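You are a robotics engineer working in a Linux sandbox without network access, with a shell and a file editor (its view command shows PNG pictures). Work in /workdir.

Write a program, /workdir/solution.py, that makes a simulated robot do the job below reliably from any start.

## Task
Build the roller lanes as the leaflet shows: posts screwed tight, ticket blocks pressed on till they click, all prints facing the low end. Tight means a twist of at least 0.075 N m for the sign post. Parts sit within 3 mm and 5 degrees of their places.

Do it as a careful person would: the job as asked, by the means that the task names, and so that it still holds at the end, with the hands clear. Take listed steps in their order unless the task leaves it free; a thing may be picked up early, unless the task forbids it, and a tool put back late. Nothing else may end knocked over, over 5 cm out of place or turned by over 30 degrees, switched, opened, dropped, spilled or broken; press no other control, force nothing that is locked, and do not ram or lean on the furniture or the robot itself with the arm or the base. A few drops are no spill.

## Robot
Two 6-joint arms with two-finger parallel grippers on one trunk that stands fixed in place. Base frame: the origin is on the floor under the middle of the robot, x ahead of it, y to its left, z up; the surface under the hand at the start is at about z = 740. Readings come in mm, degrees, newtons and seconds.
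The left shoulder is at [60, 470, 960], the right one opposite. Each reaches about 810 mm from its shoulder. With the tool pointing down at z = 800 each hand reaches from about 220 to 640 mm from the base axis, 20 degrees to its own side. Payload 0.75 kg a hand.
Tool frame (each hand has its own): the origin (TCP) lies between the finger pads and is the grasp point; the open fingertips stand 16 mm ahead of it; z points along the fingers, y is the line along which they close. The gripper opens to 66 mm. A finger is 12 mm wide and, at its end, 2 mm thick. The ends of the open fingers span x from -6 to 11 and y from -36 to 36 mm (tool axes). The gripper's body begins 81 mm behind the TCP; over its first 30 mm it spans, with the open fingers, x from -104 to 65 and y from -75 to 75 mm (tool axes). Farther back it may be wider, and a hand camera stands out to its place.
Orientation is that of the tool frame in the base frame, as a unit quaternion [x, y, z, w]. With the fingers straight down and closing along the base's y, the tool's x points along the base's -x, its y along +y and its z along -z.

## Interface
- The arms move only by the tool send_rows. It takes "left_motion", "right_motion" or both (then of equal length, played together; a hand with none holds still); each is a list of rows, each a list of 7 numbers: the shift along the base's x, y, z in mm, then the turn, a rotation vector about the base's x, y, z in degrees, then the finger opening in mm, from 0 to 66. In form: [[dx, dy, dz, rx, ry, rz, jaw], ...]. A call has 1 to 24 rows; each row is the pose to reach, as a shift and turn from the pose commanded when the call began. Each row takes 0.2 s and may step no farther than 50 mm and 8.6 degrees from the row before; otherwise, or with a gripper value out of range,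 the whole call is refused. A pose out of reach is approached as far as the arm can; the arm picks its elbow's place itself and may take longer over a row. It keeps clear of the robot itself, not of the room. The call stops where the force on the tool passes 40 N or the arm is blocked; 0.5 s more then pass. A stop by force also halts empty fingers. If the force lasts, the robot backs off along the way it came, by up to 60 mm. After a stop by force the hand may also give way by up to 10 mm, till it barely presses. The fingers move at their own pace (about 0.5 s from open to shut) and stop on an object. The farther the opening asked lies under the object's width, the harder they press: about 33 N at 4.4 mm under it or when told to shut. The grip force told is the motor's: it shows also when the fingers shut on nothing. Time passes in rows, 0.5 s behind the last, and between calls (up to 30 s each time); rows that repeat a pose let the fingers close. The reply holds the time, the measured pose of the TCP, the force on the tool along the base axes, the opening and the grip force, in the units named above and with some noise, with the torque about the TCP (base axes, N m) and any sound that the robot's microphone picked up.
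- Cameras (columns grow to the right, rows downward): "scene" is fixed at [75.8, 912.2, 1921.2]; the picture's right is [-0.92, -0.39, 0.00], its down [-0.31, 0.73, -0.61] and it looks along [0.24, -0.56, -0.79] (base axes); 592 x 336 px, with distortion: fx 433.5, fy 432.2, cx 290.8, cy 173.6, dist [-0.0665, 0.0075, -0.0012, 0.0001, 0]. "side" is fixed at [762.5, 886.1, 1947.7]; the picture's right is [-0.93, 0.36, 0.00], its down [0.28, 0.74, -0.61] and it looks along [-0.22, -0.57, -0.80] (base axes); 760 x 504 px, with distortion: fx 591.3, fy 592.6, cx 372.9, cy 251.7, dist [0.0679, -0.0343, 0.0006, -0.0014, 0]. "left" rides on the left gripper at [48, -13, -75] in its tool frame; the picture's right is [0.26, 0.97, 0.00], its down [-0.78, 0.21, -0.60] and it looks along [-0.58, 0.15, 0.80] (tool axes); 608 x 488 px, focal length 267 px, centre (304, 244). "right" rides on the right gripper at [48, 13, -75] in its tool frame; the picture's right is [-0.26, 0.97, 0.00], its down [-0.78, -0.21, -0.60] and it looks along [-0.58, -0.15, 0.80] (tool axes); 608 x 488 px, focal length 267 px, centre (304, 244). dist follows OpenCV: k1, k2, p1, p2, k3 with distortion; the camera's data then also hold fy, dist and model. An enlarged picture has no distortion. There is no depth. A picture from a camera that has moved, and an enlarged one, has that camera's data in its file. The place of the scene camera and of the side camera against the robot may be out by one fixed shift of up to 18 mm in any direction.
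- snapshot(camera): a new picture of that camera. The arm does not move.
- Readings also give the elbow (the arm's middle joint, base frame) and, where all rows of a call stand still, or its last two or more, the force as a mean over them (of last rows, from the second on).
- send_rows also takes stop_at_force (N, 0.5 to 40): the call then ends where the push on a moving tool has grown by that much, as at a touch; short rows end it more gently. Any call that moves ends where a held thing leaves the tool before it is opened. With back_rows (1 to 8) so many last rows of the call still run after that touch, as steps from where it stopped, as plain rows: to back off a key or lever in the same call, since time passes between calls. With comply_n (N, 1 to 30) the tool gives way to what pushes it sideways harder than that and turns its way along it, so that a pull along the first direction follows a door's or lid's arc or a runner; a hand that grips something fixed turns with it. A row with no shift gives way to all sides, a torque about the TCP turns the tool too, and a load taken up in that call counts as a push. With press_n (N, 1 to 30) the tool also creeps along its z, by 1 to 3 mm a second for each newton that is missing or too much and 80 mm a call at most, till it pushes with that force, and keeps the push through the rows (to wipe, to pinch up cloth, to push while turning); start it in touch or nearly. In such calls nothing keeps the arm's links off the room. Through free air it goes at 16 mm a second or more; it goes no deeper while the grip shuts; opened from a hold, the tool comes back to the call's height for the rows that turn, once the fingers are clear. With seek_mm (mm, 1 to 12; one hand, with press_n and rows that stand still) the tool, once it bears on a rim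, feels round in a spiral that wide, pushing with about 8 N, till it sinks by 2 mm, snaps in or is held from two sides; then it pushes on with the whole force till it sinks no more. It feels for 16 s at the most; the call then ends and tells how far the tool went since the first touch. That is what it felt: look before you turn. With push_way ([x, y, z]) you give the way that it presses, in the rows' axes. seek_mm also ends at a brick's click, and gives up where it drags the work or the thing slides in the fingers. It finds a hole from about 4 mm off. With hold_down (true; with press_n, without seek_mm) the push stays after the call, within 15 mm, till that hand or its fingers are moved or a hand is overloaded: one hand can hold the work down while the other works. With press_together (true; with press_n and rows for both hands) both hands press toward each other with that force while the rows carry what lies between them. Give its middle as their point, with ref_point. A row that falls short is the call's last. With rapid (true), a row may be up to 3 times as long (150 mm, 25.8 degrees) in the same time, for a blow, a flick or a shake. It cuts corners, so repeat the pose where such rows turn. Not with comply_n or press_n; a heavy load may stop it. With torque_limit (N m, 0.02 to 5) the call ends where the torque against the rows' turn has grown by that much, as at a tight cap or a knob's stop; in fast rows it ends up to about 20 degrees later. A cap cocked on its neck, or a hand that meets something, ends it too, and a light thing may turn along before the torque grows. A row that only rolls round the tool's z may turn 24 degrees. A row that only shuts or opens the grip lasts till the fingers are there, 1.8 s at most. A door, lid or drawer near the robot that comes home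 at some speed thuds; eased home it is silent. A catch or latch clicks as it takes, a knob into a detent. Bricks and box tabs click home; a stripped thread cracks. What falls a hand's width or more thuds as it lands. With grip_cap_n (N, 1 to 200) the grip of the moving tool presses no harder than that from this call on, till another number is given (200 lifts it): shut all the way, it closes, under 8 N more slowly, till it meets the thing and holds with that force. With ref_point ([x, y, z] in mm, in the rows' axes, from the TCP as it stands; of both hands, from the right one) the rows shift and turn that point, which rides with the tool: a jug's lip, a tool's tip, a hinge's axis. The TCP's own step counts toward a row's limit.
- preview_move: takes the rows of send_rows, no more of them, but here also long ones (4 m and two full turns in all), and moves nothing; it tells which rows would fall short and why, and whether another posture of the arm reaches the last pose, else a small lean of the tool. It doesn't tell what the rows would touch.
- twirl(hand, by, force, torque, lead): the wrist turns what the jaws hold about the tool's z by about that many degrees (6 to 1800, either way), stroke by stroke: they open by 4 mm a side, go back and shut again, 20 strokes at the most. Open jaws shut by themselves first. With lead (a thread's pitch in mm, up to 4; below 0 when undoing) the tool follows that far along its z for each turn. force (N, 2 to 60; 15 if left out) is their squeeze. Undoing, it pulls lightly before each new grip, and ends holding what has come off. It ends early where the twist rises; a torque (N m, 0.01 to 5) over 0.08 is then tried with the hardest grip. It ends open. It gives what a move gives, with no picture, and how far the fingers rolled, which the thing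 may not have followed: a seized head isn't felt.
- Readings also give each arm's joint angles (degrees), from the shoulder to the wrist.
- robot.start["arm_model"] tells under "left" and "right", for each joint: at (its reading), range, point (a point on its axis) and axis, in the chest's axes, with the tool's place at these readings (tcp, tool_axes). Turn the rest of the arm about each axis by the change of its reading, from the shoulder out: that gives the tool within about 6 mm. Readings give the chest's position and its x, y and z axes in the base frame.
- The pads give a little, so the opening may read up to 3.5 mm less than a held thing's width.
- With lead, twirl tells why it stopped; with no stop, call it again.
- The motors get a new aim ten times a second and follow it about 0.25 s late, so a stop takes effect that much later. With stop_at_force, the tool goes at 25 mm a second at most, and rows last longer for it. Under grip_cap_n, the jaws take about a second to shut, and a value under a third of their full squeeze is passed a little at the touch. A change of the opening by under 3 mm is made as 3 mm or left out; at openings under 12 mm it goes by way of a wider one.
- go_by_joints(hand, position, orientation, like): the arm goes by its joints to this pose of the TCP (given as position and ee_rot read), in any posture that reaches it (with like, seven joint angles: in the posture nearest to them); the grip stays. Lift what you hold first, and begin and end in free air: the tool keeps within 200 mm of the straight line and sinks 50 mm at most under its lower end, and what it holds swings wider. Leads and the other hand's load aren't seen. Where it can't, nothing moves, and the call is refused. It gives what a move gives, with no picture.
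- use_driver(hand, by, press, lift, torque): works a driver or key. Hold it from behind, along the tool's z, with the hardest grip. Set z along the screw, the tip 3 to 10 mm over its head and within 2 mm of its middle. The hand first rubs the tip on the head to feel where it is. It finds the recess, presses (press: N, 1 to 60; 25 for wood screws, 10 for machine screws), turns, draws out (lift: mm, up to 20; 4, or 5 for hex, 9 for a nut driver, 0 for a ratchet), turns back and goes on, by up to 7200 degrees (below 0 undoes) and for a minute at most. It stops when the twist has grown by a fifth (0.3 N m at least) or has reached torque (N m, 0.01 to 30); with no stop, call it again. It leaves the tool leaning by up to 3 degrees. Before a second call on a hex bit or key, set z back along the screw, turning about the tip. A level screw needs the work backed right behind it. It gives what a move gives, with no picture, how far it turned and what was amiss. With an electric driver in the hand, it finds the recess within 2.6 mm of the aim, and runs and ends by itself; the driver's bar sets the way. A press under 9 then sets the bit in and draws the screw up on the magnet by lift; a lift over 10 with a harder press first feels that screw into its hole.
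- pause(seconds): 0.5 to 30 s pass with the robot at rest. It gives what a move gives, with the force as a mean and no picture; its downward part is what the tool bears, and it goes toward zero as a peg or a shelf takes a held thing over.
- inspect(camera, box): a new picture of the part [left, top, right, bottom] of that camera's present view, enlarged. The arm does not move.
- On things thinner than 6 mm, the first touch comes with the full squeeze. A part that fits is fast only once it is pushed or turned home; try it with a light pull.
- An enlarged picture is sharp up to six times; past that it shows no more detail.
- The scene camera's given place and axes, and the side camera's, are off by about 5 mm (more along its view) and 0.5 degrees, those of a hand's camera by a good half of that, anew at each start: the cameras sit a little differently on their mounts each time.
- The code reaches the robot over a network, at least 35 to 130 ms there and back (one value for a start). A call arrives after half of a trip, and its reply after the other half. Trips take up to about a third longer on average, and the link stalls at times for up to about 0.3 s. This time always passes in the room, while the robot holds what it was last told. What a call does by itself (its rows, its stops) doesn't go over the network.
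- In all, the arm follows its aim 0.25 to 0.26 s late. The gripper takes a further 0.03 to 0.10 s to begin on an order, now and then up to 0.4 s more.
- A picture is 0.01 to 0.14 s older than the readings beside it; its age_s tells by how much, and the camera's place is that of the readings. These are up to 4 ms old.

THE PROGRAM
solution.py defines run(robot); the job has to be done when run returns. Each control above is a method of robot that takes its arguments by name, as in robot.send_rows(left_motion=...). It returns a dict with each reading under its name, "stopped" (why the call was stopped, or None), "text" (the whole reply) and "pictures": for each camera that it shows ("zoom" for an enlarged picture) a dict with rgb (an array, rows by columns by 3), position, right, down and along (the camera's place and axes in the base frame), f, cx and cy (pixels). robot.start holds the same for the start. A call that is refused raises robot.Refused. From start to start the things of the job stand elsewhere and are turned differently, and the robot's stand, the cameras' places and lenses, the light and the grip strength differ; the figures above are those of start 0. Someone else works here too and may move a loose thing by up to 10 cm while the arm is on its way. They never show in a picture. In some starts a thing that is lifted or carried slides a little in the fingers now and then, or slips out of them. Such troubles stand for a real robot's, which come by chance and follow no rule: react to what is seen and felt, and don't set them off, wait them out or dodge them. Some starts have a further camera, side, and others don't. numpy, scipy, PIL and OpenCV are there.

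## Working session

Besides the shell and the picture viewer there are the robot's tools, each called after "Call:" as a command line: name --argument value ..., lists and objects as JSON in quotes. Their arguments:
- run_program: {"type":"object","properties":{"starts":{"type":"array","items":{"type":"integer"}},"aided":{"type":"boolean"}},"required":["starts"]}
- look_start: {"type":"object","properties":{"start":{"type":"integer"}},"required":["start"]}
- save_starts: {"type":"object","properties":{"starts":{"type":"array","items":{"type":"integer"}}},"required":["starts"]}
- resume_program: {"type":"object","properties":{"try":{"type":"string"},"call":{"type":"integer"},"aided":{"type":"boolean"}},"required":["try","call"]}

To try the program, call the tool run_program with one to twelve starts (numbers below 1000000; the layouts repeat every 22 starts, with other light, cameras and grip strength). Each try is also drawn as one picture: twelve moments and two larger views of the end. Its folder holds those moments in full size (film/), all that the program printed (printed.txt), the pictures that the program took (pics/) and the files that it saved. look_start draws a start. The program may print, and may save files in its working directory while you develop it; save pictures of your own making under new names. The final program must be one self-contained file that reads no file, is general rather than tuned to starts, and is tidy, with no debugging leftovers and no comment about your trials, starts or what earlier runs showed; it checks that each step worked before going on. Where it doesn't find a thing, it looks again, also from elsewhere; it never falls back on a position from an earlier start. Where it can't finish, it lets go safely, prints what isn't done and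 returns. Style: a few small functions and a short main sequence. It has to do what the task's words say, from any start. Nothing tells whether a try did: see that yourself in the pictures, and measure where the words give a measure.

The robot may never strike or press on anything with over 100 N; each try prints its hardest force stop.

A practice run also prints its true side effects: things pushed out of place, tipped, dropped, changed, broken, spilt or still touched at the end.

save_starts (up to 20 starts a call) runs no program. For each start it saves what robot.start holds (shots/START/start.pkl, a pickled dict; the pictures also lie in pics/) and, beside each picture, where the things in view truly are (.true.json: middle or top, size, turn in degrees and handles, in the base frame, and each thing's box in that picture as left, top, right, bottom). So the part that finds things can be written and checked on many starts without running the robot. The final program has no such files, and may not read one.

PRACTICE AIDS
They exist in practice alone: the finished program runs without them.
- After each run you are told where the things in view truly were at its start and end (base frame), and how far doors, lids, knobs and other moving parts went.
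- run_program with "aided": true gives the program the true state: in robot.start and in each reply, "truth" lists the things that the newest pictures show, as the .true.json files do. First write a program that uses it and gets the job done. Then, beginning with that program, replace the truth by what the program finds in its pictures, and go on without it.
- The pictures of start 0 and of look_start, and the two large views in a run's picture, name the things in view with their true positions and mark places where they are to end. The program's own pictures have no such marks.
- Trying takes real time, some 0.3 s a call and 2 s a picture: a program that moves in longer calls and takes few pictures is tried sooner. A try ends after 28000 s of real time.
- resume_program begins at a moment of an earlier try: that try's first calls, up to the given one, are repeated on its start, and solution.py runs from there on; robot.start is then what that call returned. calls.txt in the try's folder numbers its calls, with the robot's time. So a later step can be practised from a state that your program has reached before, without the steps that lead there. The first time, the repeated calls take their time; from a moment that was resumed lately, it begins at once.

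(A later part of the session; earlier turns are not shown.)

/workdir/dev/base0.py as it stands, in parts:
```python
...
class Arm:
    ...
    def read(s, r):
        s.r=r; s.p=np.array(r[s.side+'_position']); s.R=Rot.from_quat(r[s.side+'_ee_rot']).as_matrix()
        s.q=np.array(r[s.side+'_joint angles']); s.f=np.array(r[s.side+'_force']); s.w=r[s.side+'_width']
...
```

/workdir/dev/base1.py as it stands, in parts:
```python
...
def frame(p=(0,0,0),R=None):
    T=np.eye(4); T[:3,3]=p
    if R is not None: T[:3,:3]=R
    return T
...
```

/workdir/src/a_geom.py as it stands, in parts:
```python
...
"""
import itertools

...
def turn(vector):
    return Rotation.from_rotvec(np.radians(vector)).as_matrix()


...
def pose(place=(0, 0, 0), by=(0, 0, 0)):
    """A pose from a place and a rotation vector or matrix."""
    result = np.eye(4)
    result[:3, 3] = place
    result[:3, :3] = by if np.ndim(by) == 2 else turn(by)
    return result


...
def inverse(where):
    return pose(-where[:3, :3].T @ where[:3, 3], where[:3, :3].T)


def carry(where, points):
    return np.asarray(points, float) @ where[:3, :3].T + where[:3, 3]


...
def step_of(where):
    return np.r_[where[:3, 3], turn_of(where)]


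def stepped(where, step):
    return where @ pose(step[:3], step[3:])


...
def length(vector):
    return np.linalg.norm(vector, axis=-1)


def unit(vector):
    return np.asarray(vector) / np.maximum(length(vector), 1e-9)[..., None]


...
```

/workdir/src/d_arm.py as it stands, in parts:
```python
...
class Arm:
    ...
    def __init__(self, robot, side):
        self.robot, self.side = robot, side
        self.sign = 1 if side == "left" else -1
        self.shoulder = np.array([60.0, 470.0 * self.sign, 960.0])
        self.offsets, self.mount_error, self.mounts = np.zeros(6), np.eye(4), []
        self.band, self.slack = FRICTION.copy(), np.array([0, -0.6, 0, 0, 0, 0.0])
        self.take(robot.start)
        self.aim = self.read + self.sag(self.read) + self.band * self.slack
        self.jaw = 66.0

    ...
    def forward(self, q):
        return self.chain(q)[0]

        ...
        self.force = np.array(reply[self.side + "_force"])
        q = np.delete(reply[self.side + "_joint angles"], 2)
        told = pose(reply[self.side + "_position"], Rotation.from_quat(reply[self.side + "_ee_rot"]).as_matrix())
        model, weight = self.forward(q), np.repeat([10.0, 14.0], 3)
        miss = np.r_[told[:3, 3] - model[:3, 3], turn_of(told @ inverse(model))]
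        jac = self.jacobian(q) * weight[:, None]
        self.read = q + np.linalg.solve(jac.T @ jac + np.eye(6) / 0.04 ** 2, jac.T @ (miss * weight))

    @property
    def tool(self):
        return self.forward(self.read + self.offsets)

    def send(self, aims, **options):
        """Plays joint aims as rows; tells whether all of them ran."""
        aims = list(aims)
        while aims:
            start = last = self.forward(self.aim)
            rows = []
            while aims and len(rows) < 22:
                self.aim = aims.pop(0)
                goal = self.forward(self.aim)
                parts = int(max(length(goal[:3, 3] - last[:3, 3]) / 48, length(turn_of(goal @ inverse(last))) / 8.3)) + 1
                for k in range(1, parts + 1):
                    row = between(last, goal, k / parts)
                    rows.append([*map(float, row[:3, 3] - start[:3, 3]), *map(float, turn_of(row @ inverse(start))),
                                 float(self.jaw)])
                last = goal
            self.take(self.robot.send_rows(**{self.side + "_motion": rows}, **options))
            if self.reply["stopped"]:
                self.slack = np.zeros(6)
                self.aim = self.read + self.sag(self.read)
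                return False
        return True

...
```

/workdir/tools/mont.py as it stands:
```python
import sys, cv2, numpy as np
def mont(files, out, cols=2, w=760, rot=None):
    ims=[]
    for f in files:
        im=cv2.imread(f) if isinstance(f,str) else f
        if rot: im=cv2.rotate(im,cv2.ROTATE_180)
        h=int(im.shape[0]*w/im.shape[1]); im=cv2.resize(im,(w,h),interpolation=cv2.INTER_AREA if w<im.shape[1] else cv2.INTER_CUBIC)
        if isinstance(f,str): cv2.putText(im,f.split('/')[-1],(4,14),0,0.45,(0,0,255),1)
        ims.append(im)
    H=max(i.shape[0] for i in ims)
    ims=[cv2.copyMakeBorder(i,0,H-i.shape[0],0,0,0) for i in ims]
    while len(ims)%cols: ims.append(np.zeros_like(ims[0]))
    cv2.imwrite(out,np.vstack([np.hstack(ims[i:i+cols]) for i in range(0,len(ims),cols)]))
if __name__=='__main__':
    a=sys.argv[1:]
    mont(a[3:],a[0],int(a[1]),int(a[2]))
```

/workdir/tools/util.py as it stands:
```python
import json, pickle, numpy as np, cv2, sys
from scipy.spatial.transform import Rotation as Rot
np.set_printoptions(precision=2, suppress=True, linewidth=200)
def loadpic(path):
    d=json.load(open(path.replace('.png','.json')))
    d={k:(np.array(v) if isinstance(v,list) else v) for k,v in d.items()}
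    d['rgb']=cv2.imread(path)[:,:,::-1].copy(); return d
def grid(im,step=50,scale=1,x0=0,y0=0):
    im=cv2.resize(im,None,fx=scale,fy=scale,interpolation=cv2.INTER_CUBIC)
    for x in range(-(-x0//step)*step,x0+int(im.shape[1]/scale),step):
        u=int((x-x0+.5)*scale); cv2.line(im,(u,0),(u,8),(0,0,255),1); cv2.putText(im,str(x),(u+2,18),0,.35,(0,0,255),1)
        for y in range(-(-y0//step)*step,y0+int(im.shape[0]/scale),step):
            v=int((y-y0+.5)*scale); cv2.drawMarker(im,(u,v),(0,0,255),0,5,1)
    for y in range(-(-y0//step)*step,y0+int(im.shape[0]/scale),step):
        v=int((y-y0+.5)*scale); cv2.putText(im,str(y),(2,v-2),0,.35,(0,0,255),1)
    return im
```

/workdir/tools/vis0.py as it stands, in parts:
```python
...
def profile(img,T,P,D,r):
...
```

View /workdir/tmp/m.png

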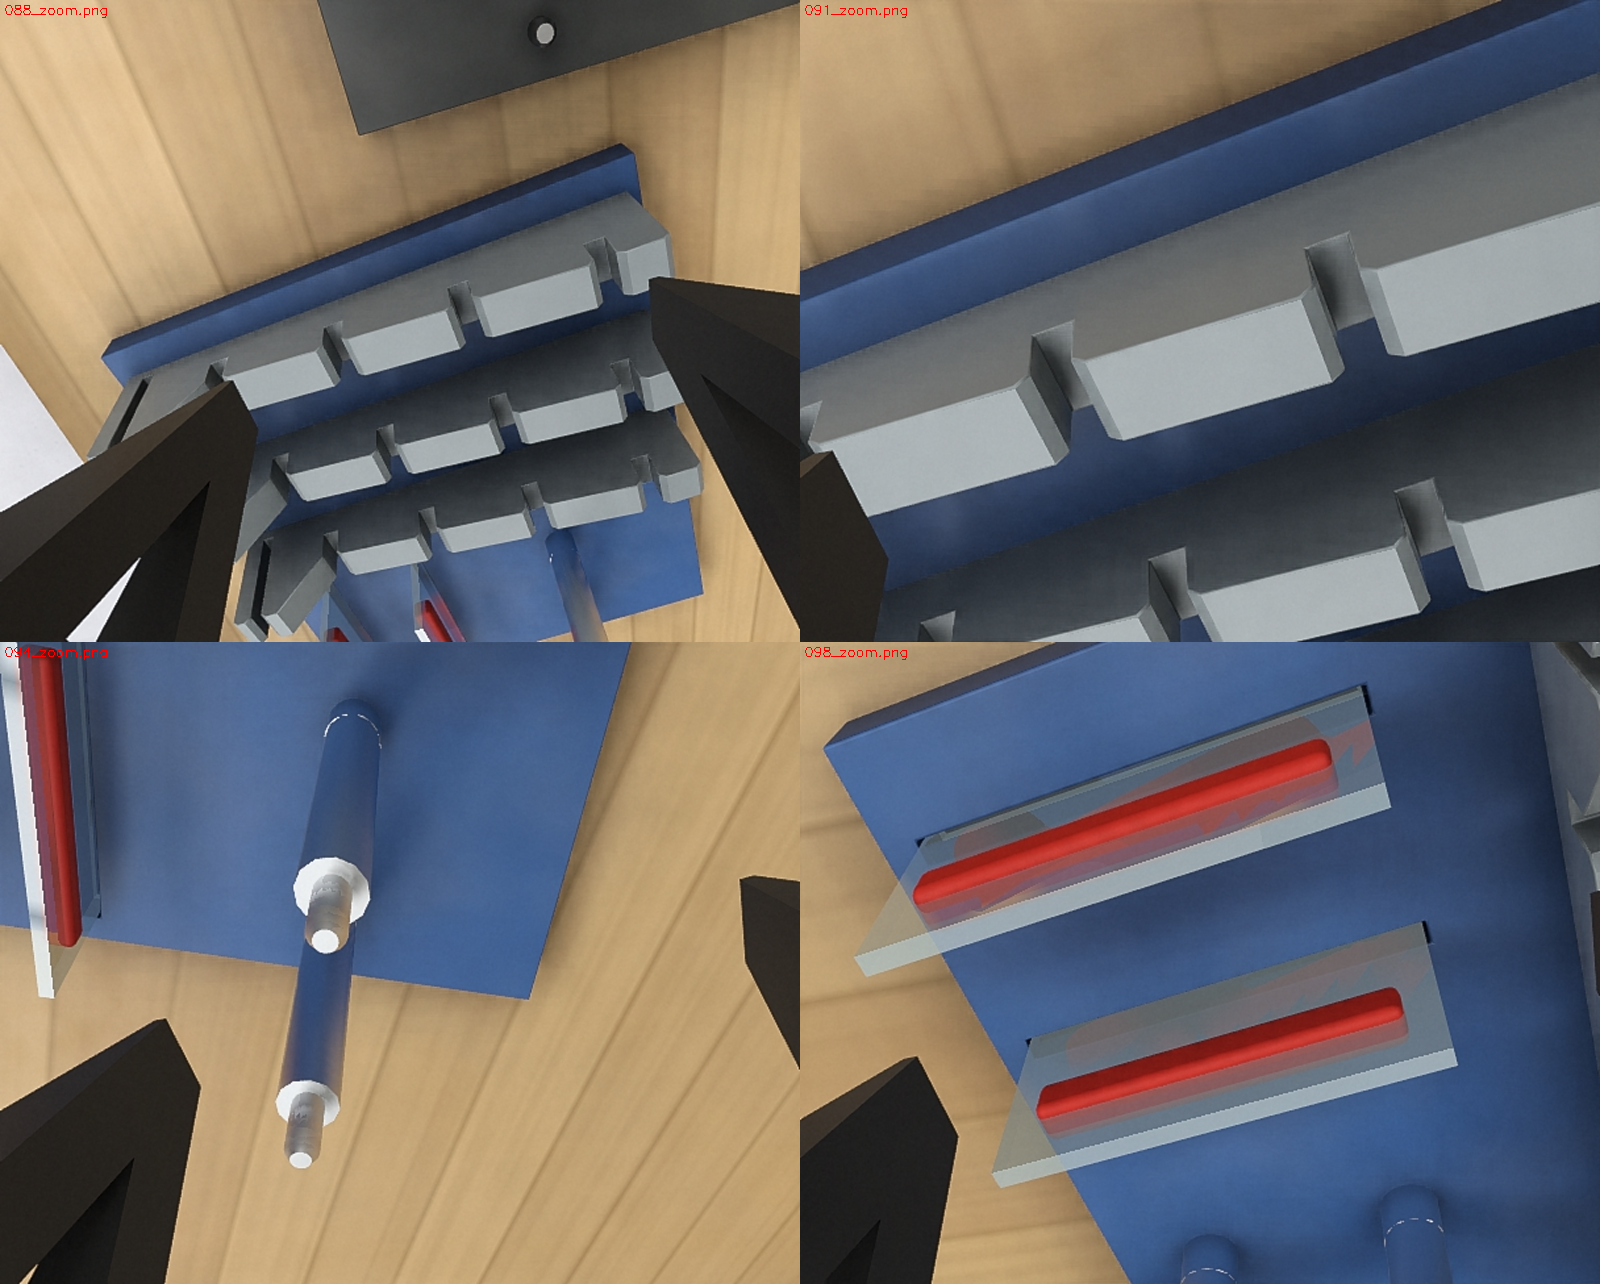

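View /workdir/tmp/m2.png

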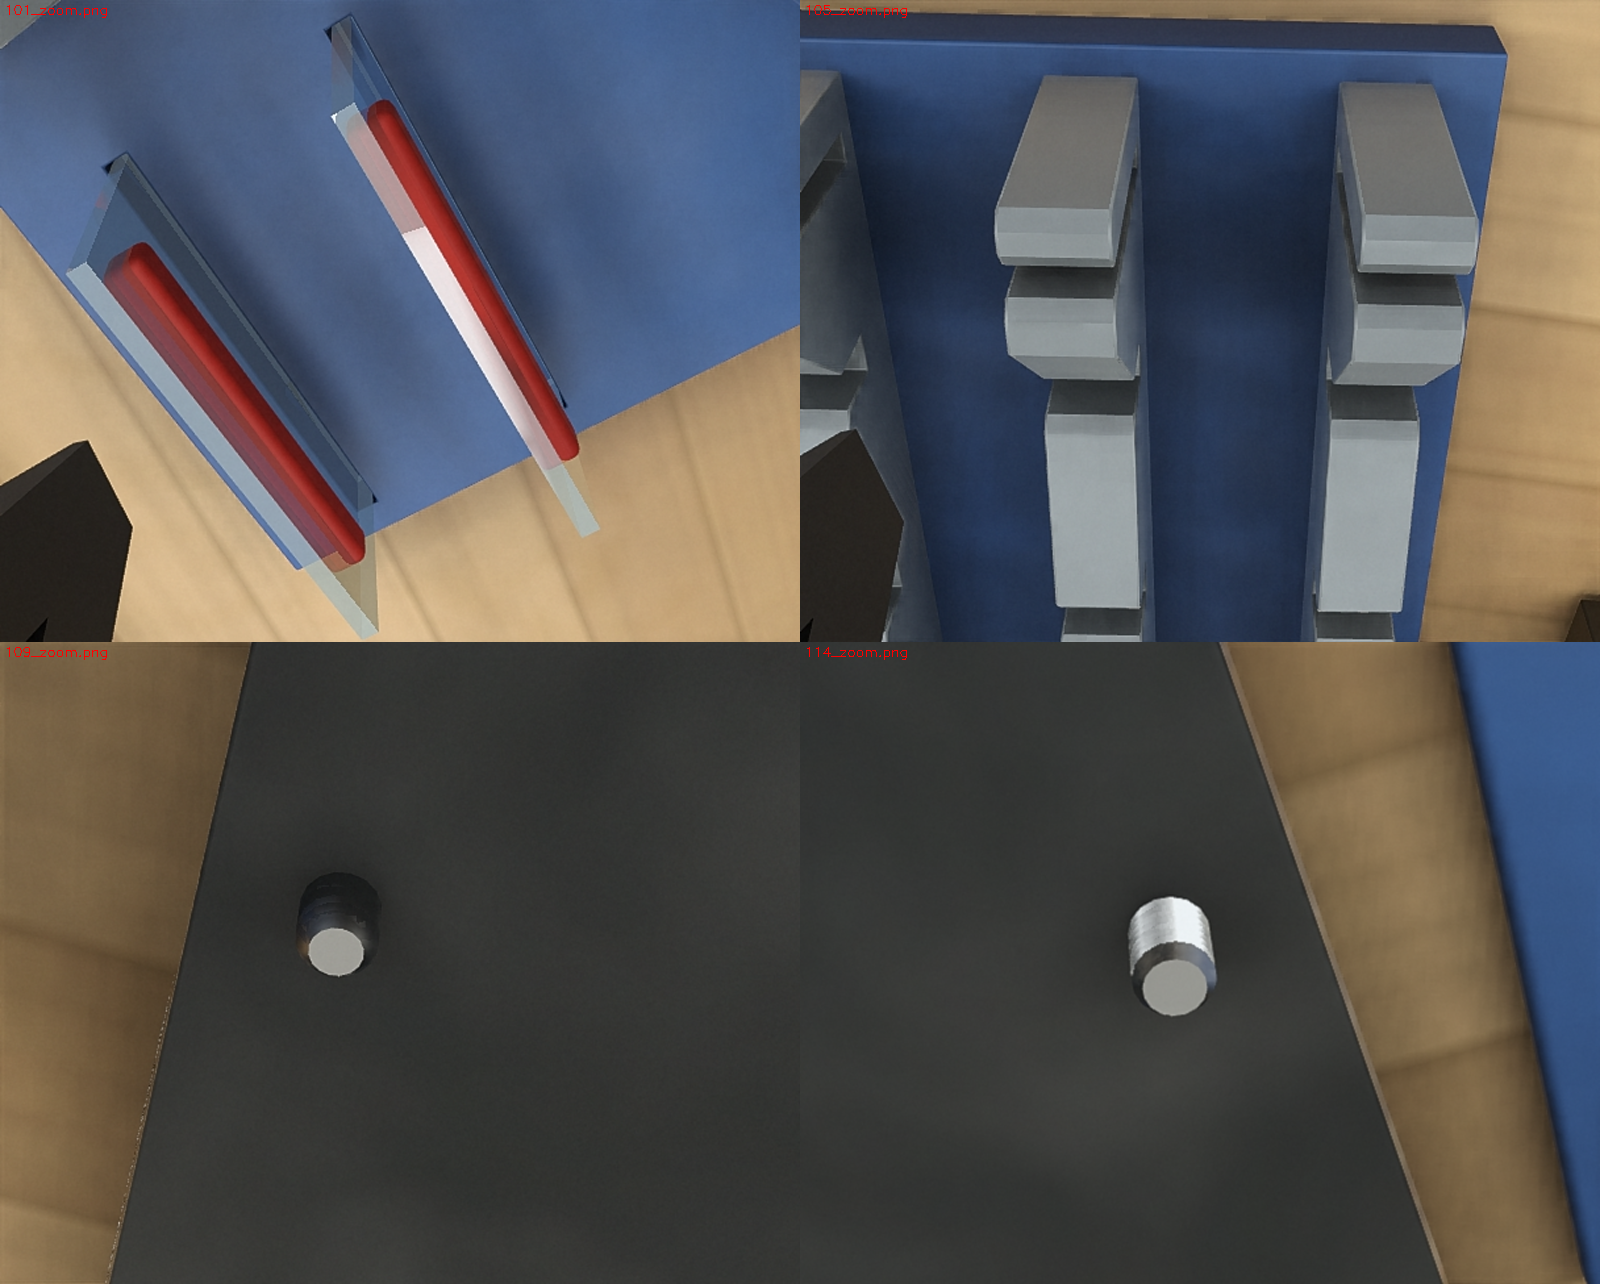

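View /workdir/tmp/m3.png

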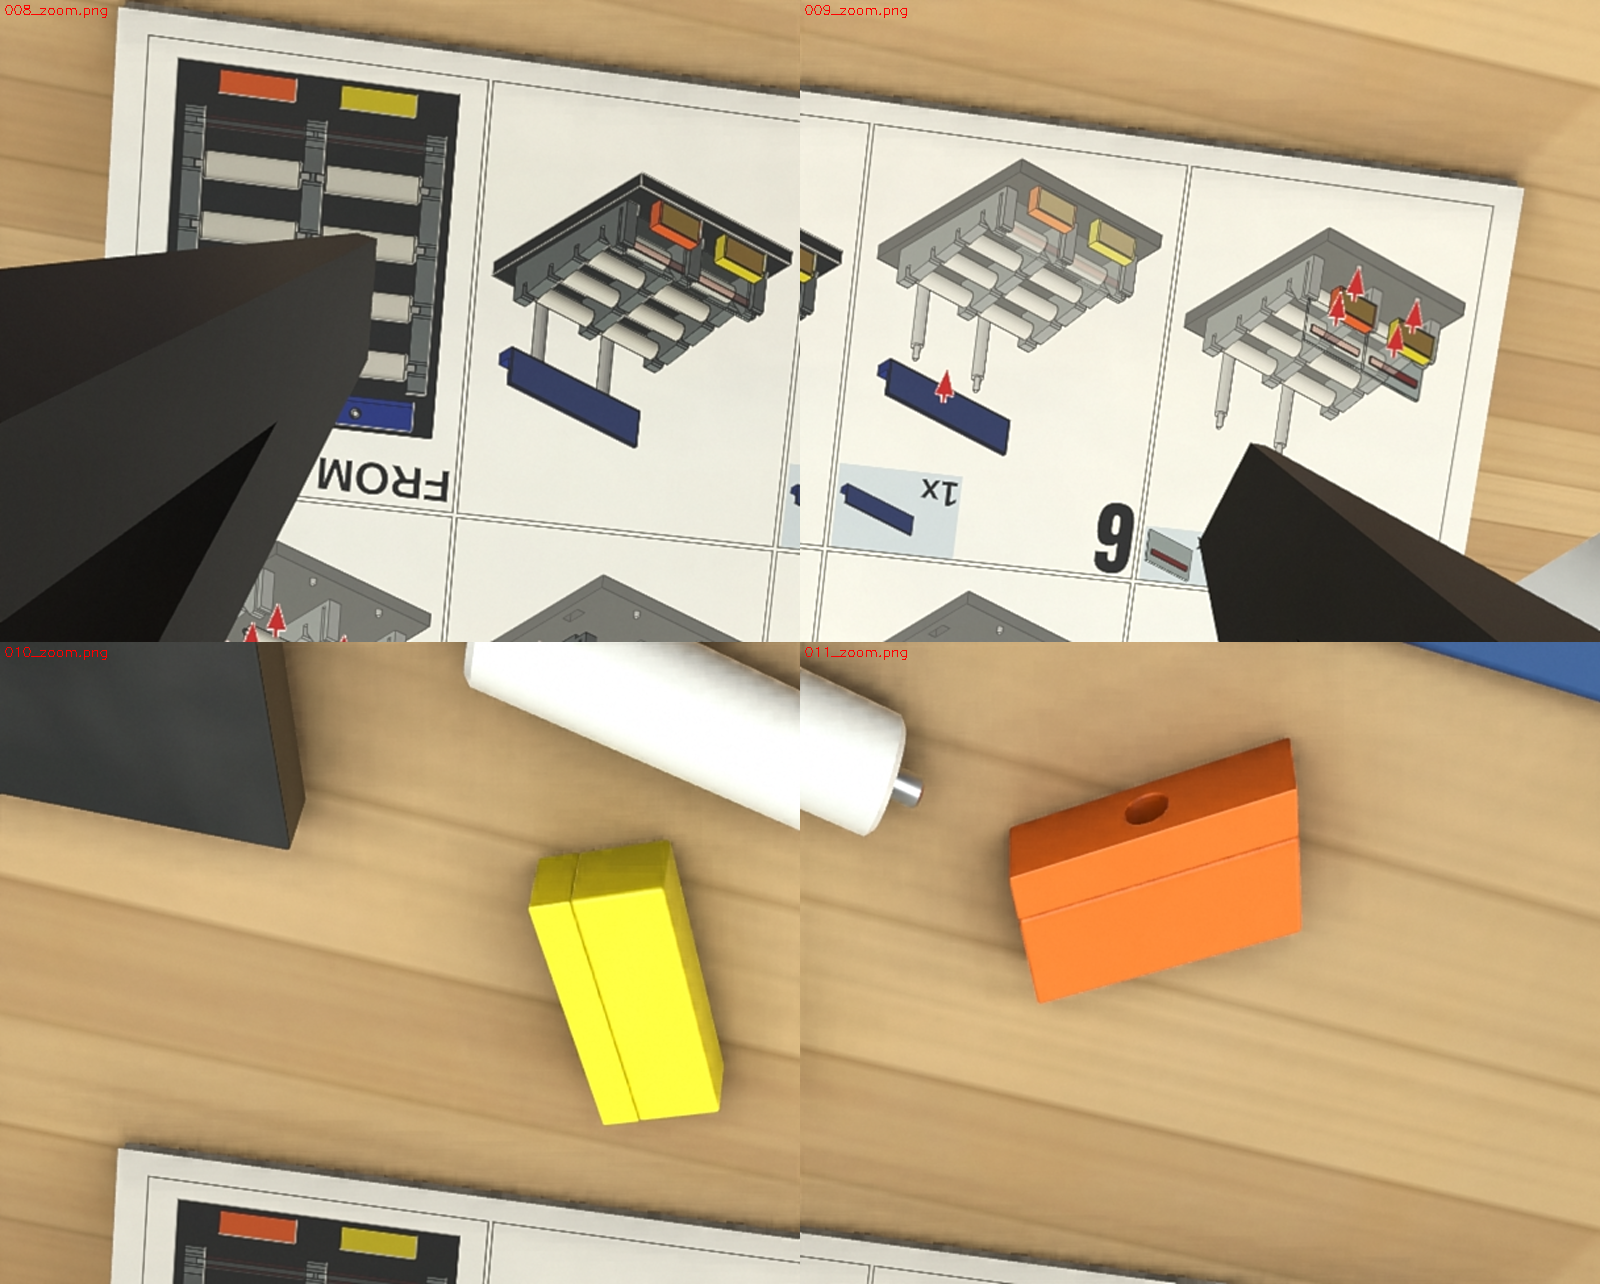

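```bash
cd /workdir && cat runs/007_start0/pics/090_right.json; echo; cat runs/007_start0/pics/091_zoom.json; echo; cat > tools/t8.py <<'E'
import sys,pickle; sys.path.insert(0,'tools')
from util import *; from mont import mont
L=pickle.load(open('runs/008_start12/log.pkl','rb'))
J=[e for e in L if e.get('tag')=='jaw']
print([(e['side'],e['width']) for e in J]); print({k:v for k,v in J[0]['pic'].items() if k!='rgb'})
ims=[np.clip((e['pic']['rgb'][:,:,::-1]/255.)**.55*255,0,255).astype(np.uint8) for e in J]
mont([grid(ims[i]) for i in (0,2,5,6,8,11)],'tmp/m.png',3,608)
E
python3 tools/t8.py; cat tools/t5.py | head -60
```

```text
{"position": [413.4, -52.7, 1000.2], "right": [0.9668, -0.2548, 0.0165], "down": [-0.212, -0.7652, 0.6079], "along": [-0.1423, -0.5913, -0.7938], "f": 266.6, "cx": 304.0, "cy": 244.0, "age_s": 0.089}
{"position": [413.4, -52.7, 1000.2], "right": [0.9669, -0.2548, 0.0165], "down": [-0.212, -0.7652, 0.6079], "along": [-0.1423, -0.5913, -0.7938], "f": 1117.8, "cx": 369.0, "cy": 470.4, "age_s": 0.065}
[('left', 65.9), ('left', 44.0), ('left', 30.1), ('left', 22.1), ('left', 12.0), ('left', 0.0), ('right', 65.9), ('right', 44.0), ('right', 30.1), ('right', 22.1), ('right', 12.0), ('right', 0.0)]
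{'position': array([ 282.6,  507.4, 1080.5]), 'right': array([-0.26,  0.97, -0.01]), 'down': array([0.77, 0.21, 0.6 ]), 'along': array([ 0.58,  0.15, -0.8 ]), 'f': 266.6, 'cx': 304.0, 'cy': 244.0, 'age_s': 0.047}
import sys; sys.path.insert(0,'/workdir/tools')
from util import *; from kin0 import *
for n in '12':
  L=pickle.load(open(sys.argv[1]+f'/log{n}.pkl','rb'))
  for i,l in enumerate(L):
    side=l[1]; r=l[4]; q=np.delete(r[side+'_joint angles'],2); q2=ik(frame(r[side+'_position'],Rot.from_quat(r[side+'_ee_rot']).as_matrix()),side); c=ik(frame(l[2],l[3]),side)
    if n=='1' or i%2: print(c-q,np.array(r[side+'_position'])-l[2],r[side+'_force'],r[side+'_torque'])
  print()
```

View /workdir/tmp/m.png

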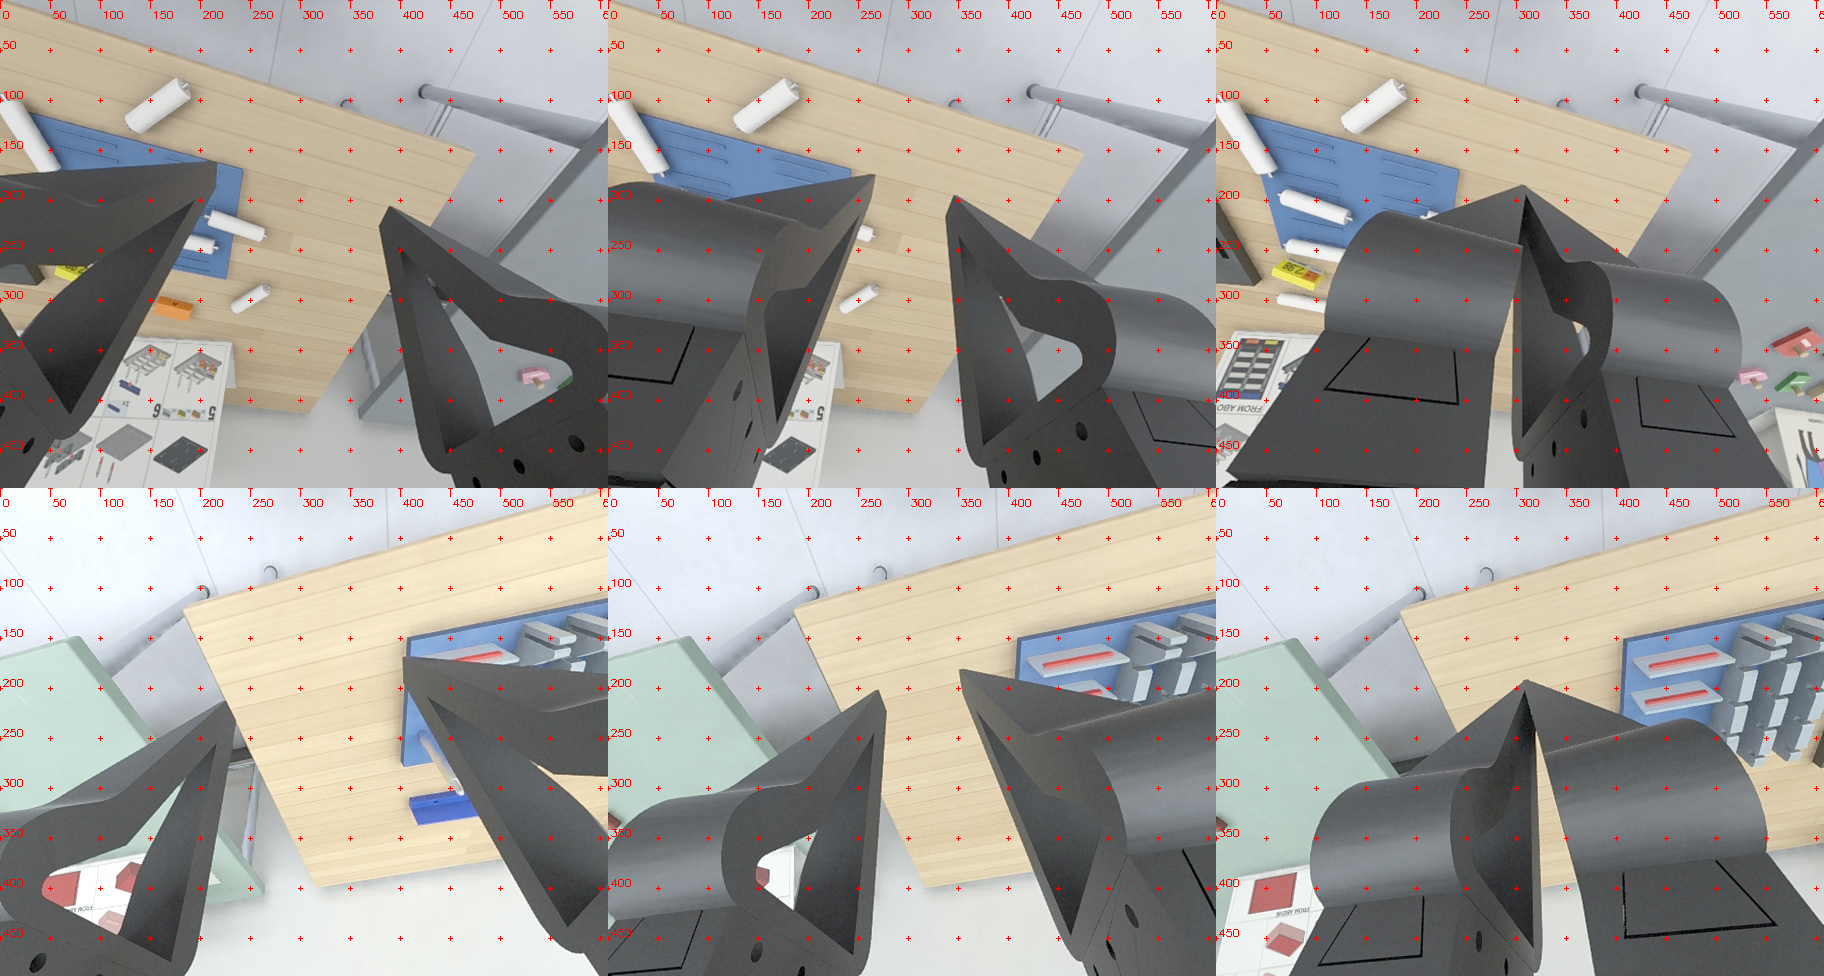

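```bash
cd /workdir && python3 tools/mont.py tmp/m.png 4 480 $(for i in $(seq 0 19); do echo shots/$i/pics/000_scene.png; done); for i in $(seq 0 19); do python3 -c "
import json;d=json.load(open('shots/$i/pics/000_scene.json'));print($i,d['position'],d['f'])"; done
```

```text
0 [75.8, 912.2, 1921.2] 433.5
1 [-88.9, -770.9, 2011.2] 433.5
2 [117.9, 860.8, 1861.3] 421.7
3 [601.6, -760.5, 1433.1] 382.5
4 [-304.1, -323.9, 1927.8] 433.5
5 [316.4, 897.5, 1404.2] 351.0
6 [200.0, -681.6, 1593.1] 336.6
7 [55.3, 982.3, 1790.6] 433.5
8 [-560.3, -653.0, 2153.5] 433.5
9 [199.2, -439.5, 1694.1] 327.2
10 [-693.8, 1610.3, 2109.5] 433.5
11 [8.1, -487.3, 1592.3] 339.7
12 [453.4, -789.6, 1409.6] 370.0
13 [185.8, 562.9, 1704.4] 314.3
14 [-91.3, -1022.8, 2196.2] 433.5
15 [290.3, 719.3, 1520.6] 326.7
16 [396.7, 840.3, 1470.0] 382.9
17 [-252.1, -439.6, 1473.5] 430.1
18 [127.2, -823.8, 1919.8] 433.5
19 [345.7, 736.8, 1396.0] 356.9
```

View /workdir/tmp/m.png

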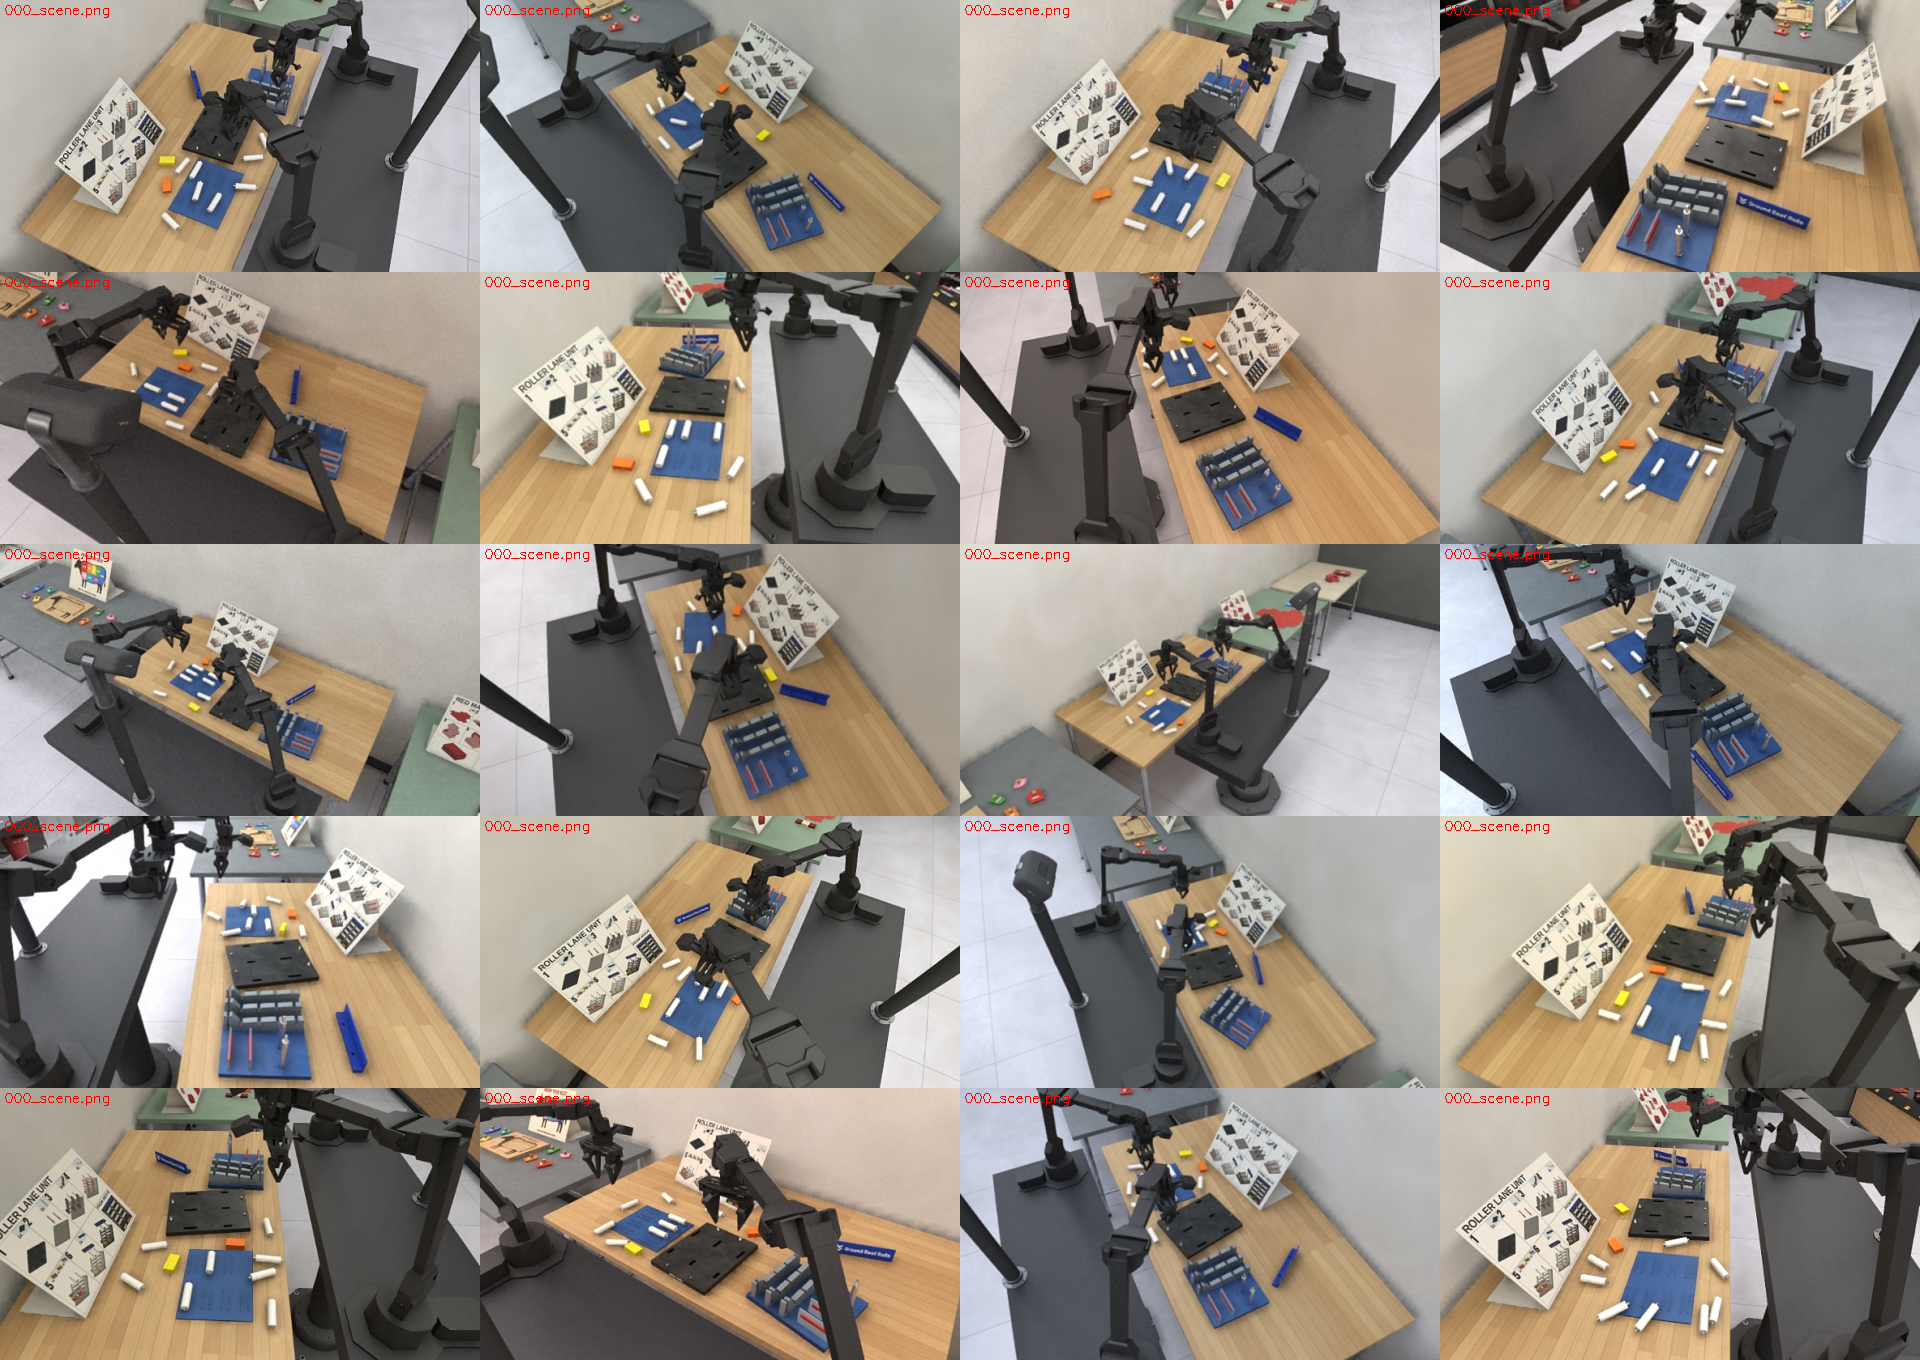

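```bash
cd /workdir && cat > src/b_shapes.py <<'E'


# ---------------------------------------------------------------- shapes

class Shape:
    """Convex solids that hide and block, and the edges that a camera sees on them.

    An edge is two ends and two face normals; with normals it shows only as an outline.
    """

    def __init__(self, solids=(), edges=()):
        self.solids, self.edges = [np.array(s, float) for s in solids], np.reshape(edges, (-1, 4, 3))

    def __add__(self, other):
        return Shape(self.solids + other.solids, np.vstack([self.edges, other.edges]))

    def at(self, where):
        edges = self.edges @ where[:3, :3].T
        edges[:, :2] += where[:3, 3]
        return Shape([carry(where, s) for s in self.solids], edges)

    @cached_property
    def planes(self):
        faces = [np.unique(ConvexHull(s).equations.round(3), axis=0) for s in self.solids]
        planes = np.tile([0, 0, 0, -1e3], (len(faces), max(map(len, faces)), 1))
        for row, face in zip(planes, faces):
            row[:len(face)] = face
        return planes

    @cached_property
    def cloud(self):
        """Points along the ridges of the solids."""
        points = []
        for solid in self.solids:
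            hull = ConvexHull(solid)
            for face, others in enumerate(hull.neighbors):
                for other in others[others > face]:
                    if hull.equations[face, :3] @ hull.equations[other, :3] < 0.999:
                        a, b = solid[np.intersect1d(hull.simplices[face], hull.simplices[other])]
                        points += list(np.linspace(a, b, int(length(b - a) / 7) + 2))
        return np.unique(np.round(points, 2), axis=0)

    def hides(self, eye, points):
        height = (self.planes[..., :3] @ eye + self.planes[..., 3])[..., None]
        slope = self.planes[..., :3] @ (points - eye).T
        share = -height / np.where(abs(slope) < 1e-9, 1e-9, slope)
        enter = np.where(slope <= -1e-9, share, 0).max(1).clip(0)
        leave = np.where(slope > -1e-9, share, 1).min(1).clip(None, 1)
        return ((leave - enter) * length(points - eye) > 0.7).any(0)

    def distance(self, points):
        return (self.planes[..., :3] @ points.T + self.planes[..., 3:]).max(1).min(0)


def lines(pairs):
    return Shape(edges=[(a, b, (0, 0, 0), (0, 0, 0)) for a, b in pairs])


def loop(points):
    return lines(zip(points, np.roll(points, -1, axis=0)))


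def corners(xs, ys, zs):
    return np.array(list(itertools.product(xs, ys, zs)), float)


def rectangle(xs, ys, z):
    return loop(corners(xs, ys, [z])[[0, 1, 3, 2]])


def box(xs, ys, zs):
    points = corners(xs, ys, zs)
    return (Shape([points]) + rectangle(xs, ys, zs[0]) + rectangle(xs, ys, zs[1])
            + lines(zip(points[::2], points[1::2])))


def ring(radius, z, sides=24, first=0.0):
    turns = 2 * np.pi * (np.arange(sides) + first) / sides
    return np.c_[radius * np.cos(turns), radius * np.sin(turns), np.full(sides, z)]


def round_part(*profile):
    """A convex body of revolution about z, from pairs of radius and height."""
    shape = Shape([np.vstack([ring(r, z, 12) for r, z in profile])])
    for (r0, z0), (r1, z1) in zip(profile, profile[1:]):
        normals = [ring(z1 - z0, r0 - r1, first=half) for half in (-0.5, 0.5)]
        shape += Shape(edges=np.stack([ring(r0, z0), ring(r1, z1), *normals], 1))
    return sum((loop(ring(r, z)) for r, z in profile), shape)


def comb(half, top, floor):
    """A plate across x that stands on a floor, from the (y, z) points of its upper outline."""
    outline = [(top[0][0], floor), *top, (top[-1][0], floor)]
    sides = [np.insert(outline, 0, x, axis=1) for x in (-half, half)]
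    strips = [[(x, y, z) for x in (-half, half) for y, high in pair for z in (floor, high)]
              for pair in zip(top, top[1:]) if pair[1][0] > pair[0][0]]
    return Shape(strips) + loop(sides[0]) + loop(sides[1]) + lines(zip(*sides))
E
sed -i 's/^import itertools$/import itertools\nfrom functools import cached_property/' src/a_geom.py
cat > src/e_sight.py <<'E'


# ---------------------------------------------------------------- pictures

class View:
    """A picture from a hand camera, with the place that the arm's calibration gives it."""

    def __init__(self, arm, picture):
        self.arm, self.read, self.width, self.rgb = arm, arm.read, arm.width, picture["rgb"]
        self.focal, self.centre = picture["f"], np.array([picture["cx"], picture["cy"]]) - 0.5
        self.size = np.array(self.rgb.shape[1::-1])
        axes = Rotation.from_matrix(np.column_stack([picture[k] for k in ("right", "down", "along")]))
        arm.mounts.append(step_of(inverse(arm.forward(arm.read)) @ pose(picture["position"], axes.as_matrix())))
        self.smooth = cv2.GaussianBlur(self.rgb.astype(np.float32), (0, 0), 0.8)

    @property
    def tool(self):
        return self.arm.forward(self.read + self.arm.offsets)

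    @property
    def camera(self):
        return self.tool @ self.arm.lens

    def pixels(self, points):
        """Where points given in the camera's frame show."""
        return points[..., :2] / np.maximum(points[..., 2:], 1.0) * self.focal + self.centre

    @cached_property
    def clear(self):
        """The pixels that the fingers leave free."""
        mask = np.ones(self.size[::-1], np.uint8)
        for solid in fingers(self.width).at(inverse(self.arm.lens)).solids:
            cv2.fillConvexPoly(mask, cv2.convexHull(self.pixels(solid).astype(np.int32)), 0)
        mask[[0, -1]] = mask[:, [0, -1]] = 0
        return cv2.erode(mask, np.ones((7, 7), np.uint8)) > 0

    def pick(self, image, pixels):
        column, row = np.moveaxis(np.clip(np.rint(pixels), 0, self.size - 1).astype(int), -1, 0)
        return image[row, column]

    def shows(self, points):
        return (points[..., 2] > 15) & self.pick(self.clear, self.pixels(points))

    def samples(self, shape, where, hiders=(), step=5.0):
        """Points on a shape's edges that should show here, and the edges' directions."""
        local = inverse(self.camera) @ where
        eye = inverse(local)[:3, 3]
        a, b, one, other = shape.edges.transpose(1, 0, 2)
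        live = ((a - eye) * one).sum(1) * ((a - eye) * other).sum(1) <= 0
        a, b = a[live], b[live]
        near, far = carry(local, a), carry(local, b)
        spans = length(np.cross(near, far)) / np.maximum(length(near + far) / 2, 60) ** 2 * self.focal
        ends = np.cumsum(spans)
        marks = np.arange(step / 2, ends[-1], step)
        edge = np.searchsorted(ends, marks)
        points = b[edge] + ((ends[edge] - marks) / spans[edge])[:, None] * (a - b)[edge]
        keep = self.shows(carry(local, points))
        for other_shape, other_place in [(shape, where), *hiders]:
            into = inverse(other_place) @ where
            keep[keep] = ~other_shape.hides(carry(into, eye), carry(into, points[keep]))
        return points[keep], unit(b - a)[edge][keep]

    def across(self, local, points, along):
        """The pixels of edge points and the edges' normals in the picture."""
        at = self.pixels(carry(local, points))
        way = unit(self.pixels(carry(local, points + along)) - at)
        return at, way[:, ::-1] * [-1, 1]

    def nearest_edges(self, at, normal, reach):
        """For each pixel the best edge along its normal, and how plain that edge is."""
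        steps = np.arange(-reach - 1.5, reach + 1.6, 0.5)
        spots = at[:, None] + steps[:, None] * normal[:, None]
        sideways = normal[:, None, ::-1] * [1.5, -1.5]
        colours = np.mean([cv2.remap(self.smooth, (spots + k * sideways).astype(np.float32), None, cv2.INTER_LINEAR,
                                     borderMode=cv2.BORDER_REPLICATE) for k in (-1, 0, 1)], axis=0)
        change = length(colours[:, 2:] - colours[:, :-2])
        before, middle, after = change[:, :-2], change[:, 1:-1], change[:, 2:]
        contrast = middle / (colours[:, 2:-2].mean(2) + 25)
        worth = ((middle >= before) & (middle > after) & (contrast > 0.035)) * np.sqrt(contrast.clip(0, 0.4))
        best = np.arange(len(at)), (worth * np.exp(-(steps[2:-2] / reach) ** 2)).argmax(1)
        bend = np.minimum(before[best] - 2 * middle[best] + after[best], -1e-6)
        shift = steps[2:-2][best[1]] + (0.25 * (before[best] - after[best]) / bend).clip(-0.5, 0.5)
        return at + shift[:, None] * normal, (worth[best] > 0) * np.minimum(contrast[best] / 0.12, 1)

    @cached_property
    def slopes(self):
        """The strongest colour change at each pixel, as a vector of length up to 1."""
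        change = np.stack([cv2.Sobel(self.smooth, -1, 1 - k, k) / 8 for k in (0, 1)], -1)
        change = np.take_along_axis(change, length(change).argmax(2)[..., None, None], 2)[:, :, 0]
        contrast = length(change) / (self.smooth.mean(2) + 25)
        return unit(change) * ((contrast - 0.01) / 0.05).clip(0, 1)[..., None]


class Fit:
    """The pose near a guess at which a shape's edges lie best on the edges in some views.

    spread says how far off the guess may be, in mm and degrees along the shape's own axes.
    """

    def __init__(self, views, shape, guess, spread, reaches=(6, 4, 3, 2), hiders=()):
        self.place, self.share, self.count = guess, 0.0, 0
        self.knowledge = prior = np.diag(1 / np.square(spread, dtype=float))
        for reach in reaches:
            self.pairs = [p for p in (self.match(view, shape, hiders, reach) for view in views) if p]
            if not self.pairs:
                return
            for _ in range(4):
                miss, slope, plain = (np.concatenate(x) for x in zip(*(self.misses(*p) for p in self.pairs)))
                weight = plain / (1 + (miss / (0.3 * reach)) ** 2) ** 2
                self.knowledge = slope.T * weight @ slope + prior
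                pull = slope.T * weight @ miss - prior @ step_of(inverse(guess) @ self.place)
                self.place = stepped(self.place, np.linalg.solve(self.knowledge, pull))
            self.weight, self.count = weight, int(np.sum((plain > 0) & (abs(miss) < 1)))
            self.share = self.count / len(miss)

    def match(self, view, shape, hiders, reach):
        points, along = view.samples(shape, self.place, hiders)
        if len(points):
            at, normal = view.across(inverse(view.camera) @ self.place, points, along)
            return (view, points, normal, *view.nearest_edges(at, normal, reach))

    def misses(self, view, points, normal, found, plain):
        local = inverse(view.camera) @ self.place
        seen = carry(local, points)
        slope = np.c_[normal, -(normal * seen[:, :2]).sum(1) / seen[:, 2]] * view.focal / seen[:, 2:] @ local[:3, :3]
        return ((found - view.pixels(seen)) * normal).sum(1), np.c_[slope, np.radians(np.cross(points, slope))], plain

    @property
    def doubt(self):
        return np.sqrt(np.diag(np.linalg.inv(self.knowledge)))


def scan(view, shape, guess, steps, hiders=(), best=3):
    """Those steps from a guess that put the shape's edges best on the picture's."""
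    points, along = view.samples(shape, guess, hiders)
    if len(points) < 8:
        return []
    points, along = (x[::len(points) // 150 + 1] for x in (points, along))
    local = inverse(view.camera) @ guess
    turns = local[:3, :3] @ turn(steps[:, 3:])
    seen = points @ turns.transpose(0, 2, 1) + carry(local, steps[:, :3])[:, None]
    at = view.pixels(seen)
    way = unit(view.pixels(seen + along @ turns.transpose(0, 2, 1)) - at)
    slope = view.pick(view.slopes, at)
    agree = abs(way[..., 0] * slope[..., 1] - way[..., 1] * slope[..., 0]) - abs((way * slope).sum(2))
    score, found = (agree * view.pick(view.clear, at)).mean(1), []
    for _ in range(best):
        k = score.argmax()
        found.append(stepped(guess, steps[k]))
        score[length(at - at[k]).mean(1) < 3] = -1
    return found


def lattice(spread, counts):
    return np.array(list(itertools.product(*(np.linspace(-s, s, n) if n > 1 else [0] for s, n in zip(spread, counts)))))
E
python3 - <<'E'
import re
s=open('/workdir/src/d_arm.py').read()
s=s.replace('''    def send(self, aims''','''    @property
    def lens(self):
        """The camera's pose in the tool frame."""
        told = np.mean(self.mounts[:12], axis=0)
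        return stepped(pose(told[:3], told[3:]), self.mount_error)

    def send(self, aims''').replace("np.zeros(6), np.eye(4), []","np.zeros(6), np.zeros(6), []")
open('/workdir/src/d_arm.py','w').write(s)
E
cat > tools/t9.py <<'E'
import sys,pickle; sys.path.insert(0,'tools')
from util import *; from mont import mont
L=pickle.load(open('runs/008_start12/log.pkl','rb'))
J=[e for e in L if e.get('tag')=='jaw']
ims=[np.clip((e['pic']['rgb'][:,:,::-1]/255.)**.5*255,0,255).astype(np.uint8) for e in J]
mont([grid(ims[i][140:],25,1.6,0,140) for i in (0,1,2,5)],'tmp/m.png',2,972)
E
python3 tools/t9.py
```

```text
(no output)
```

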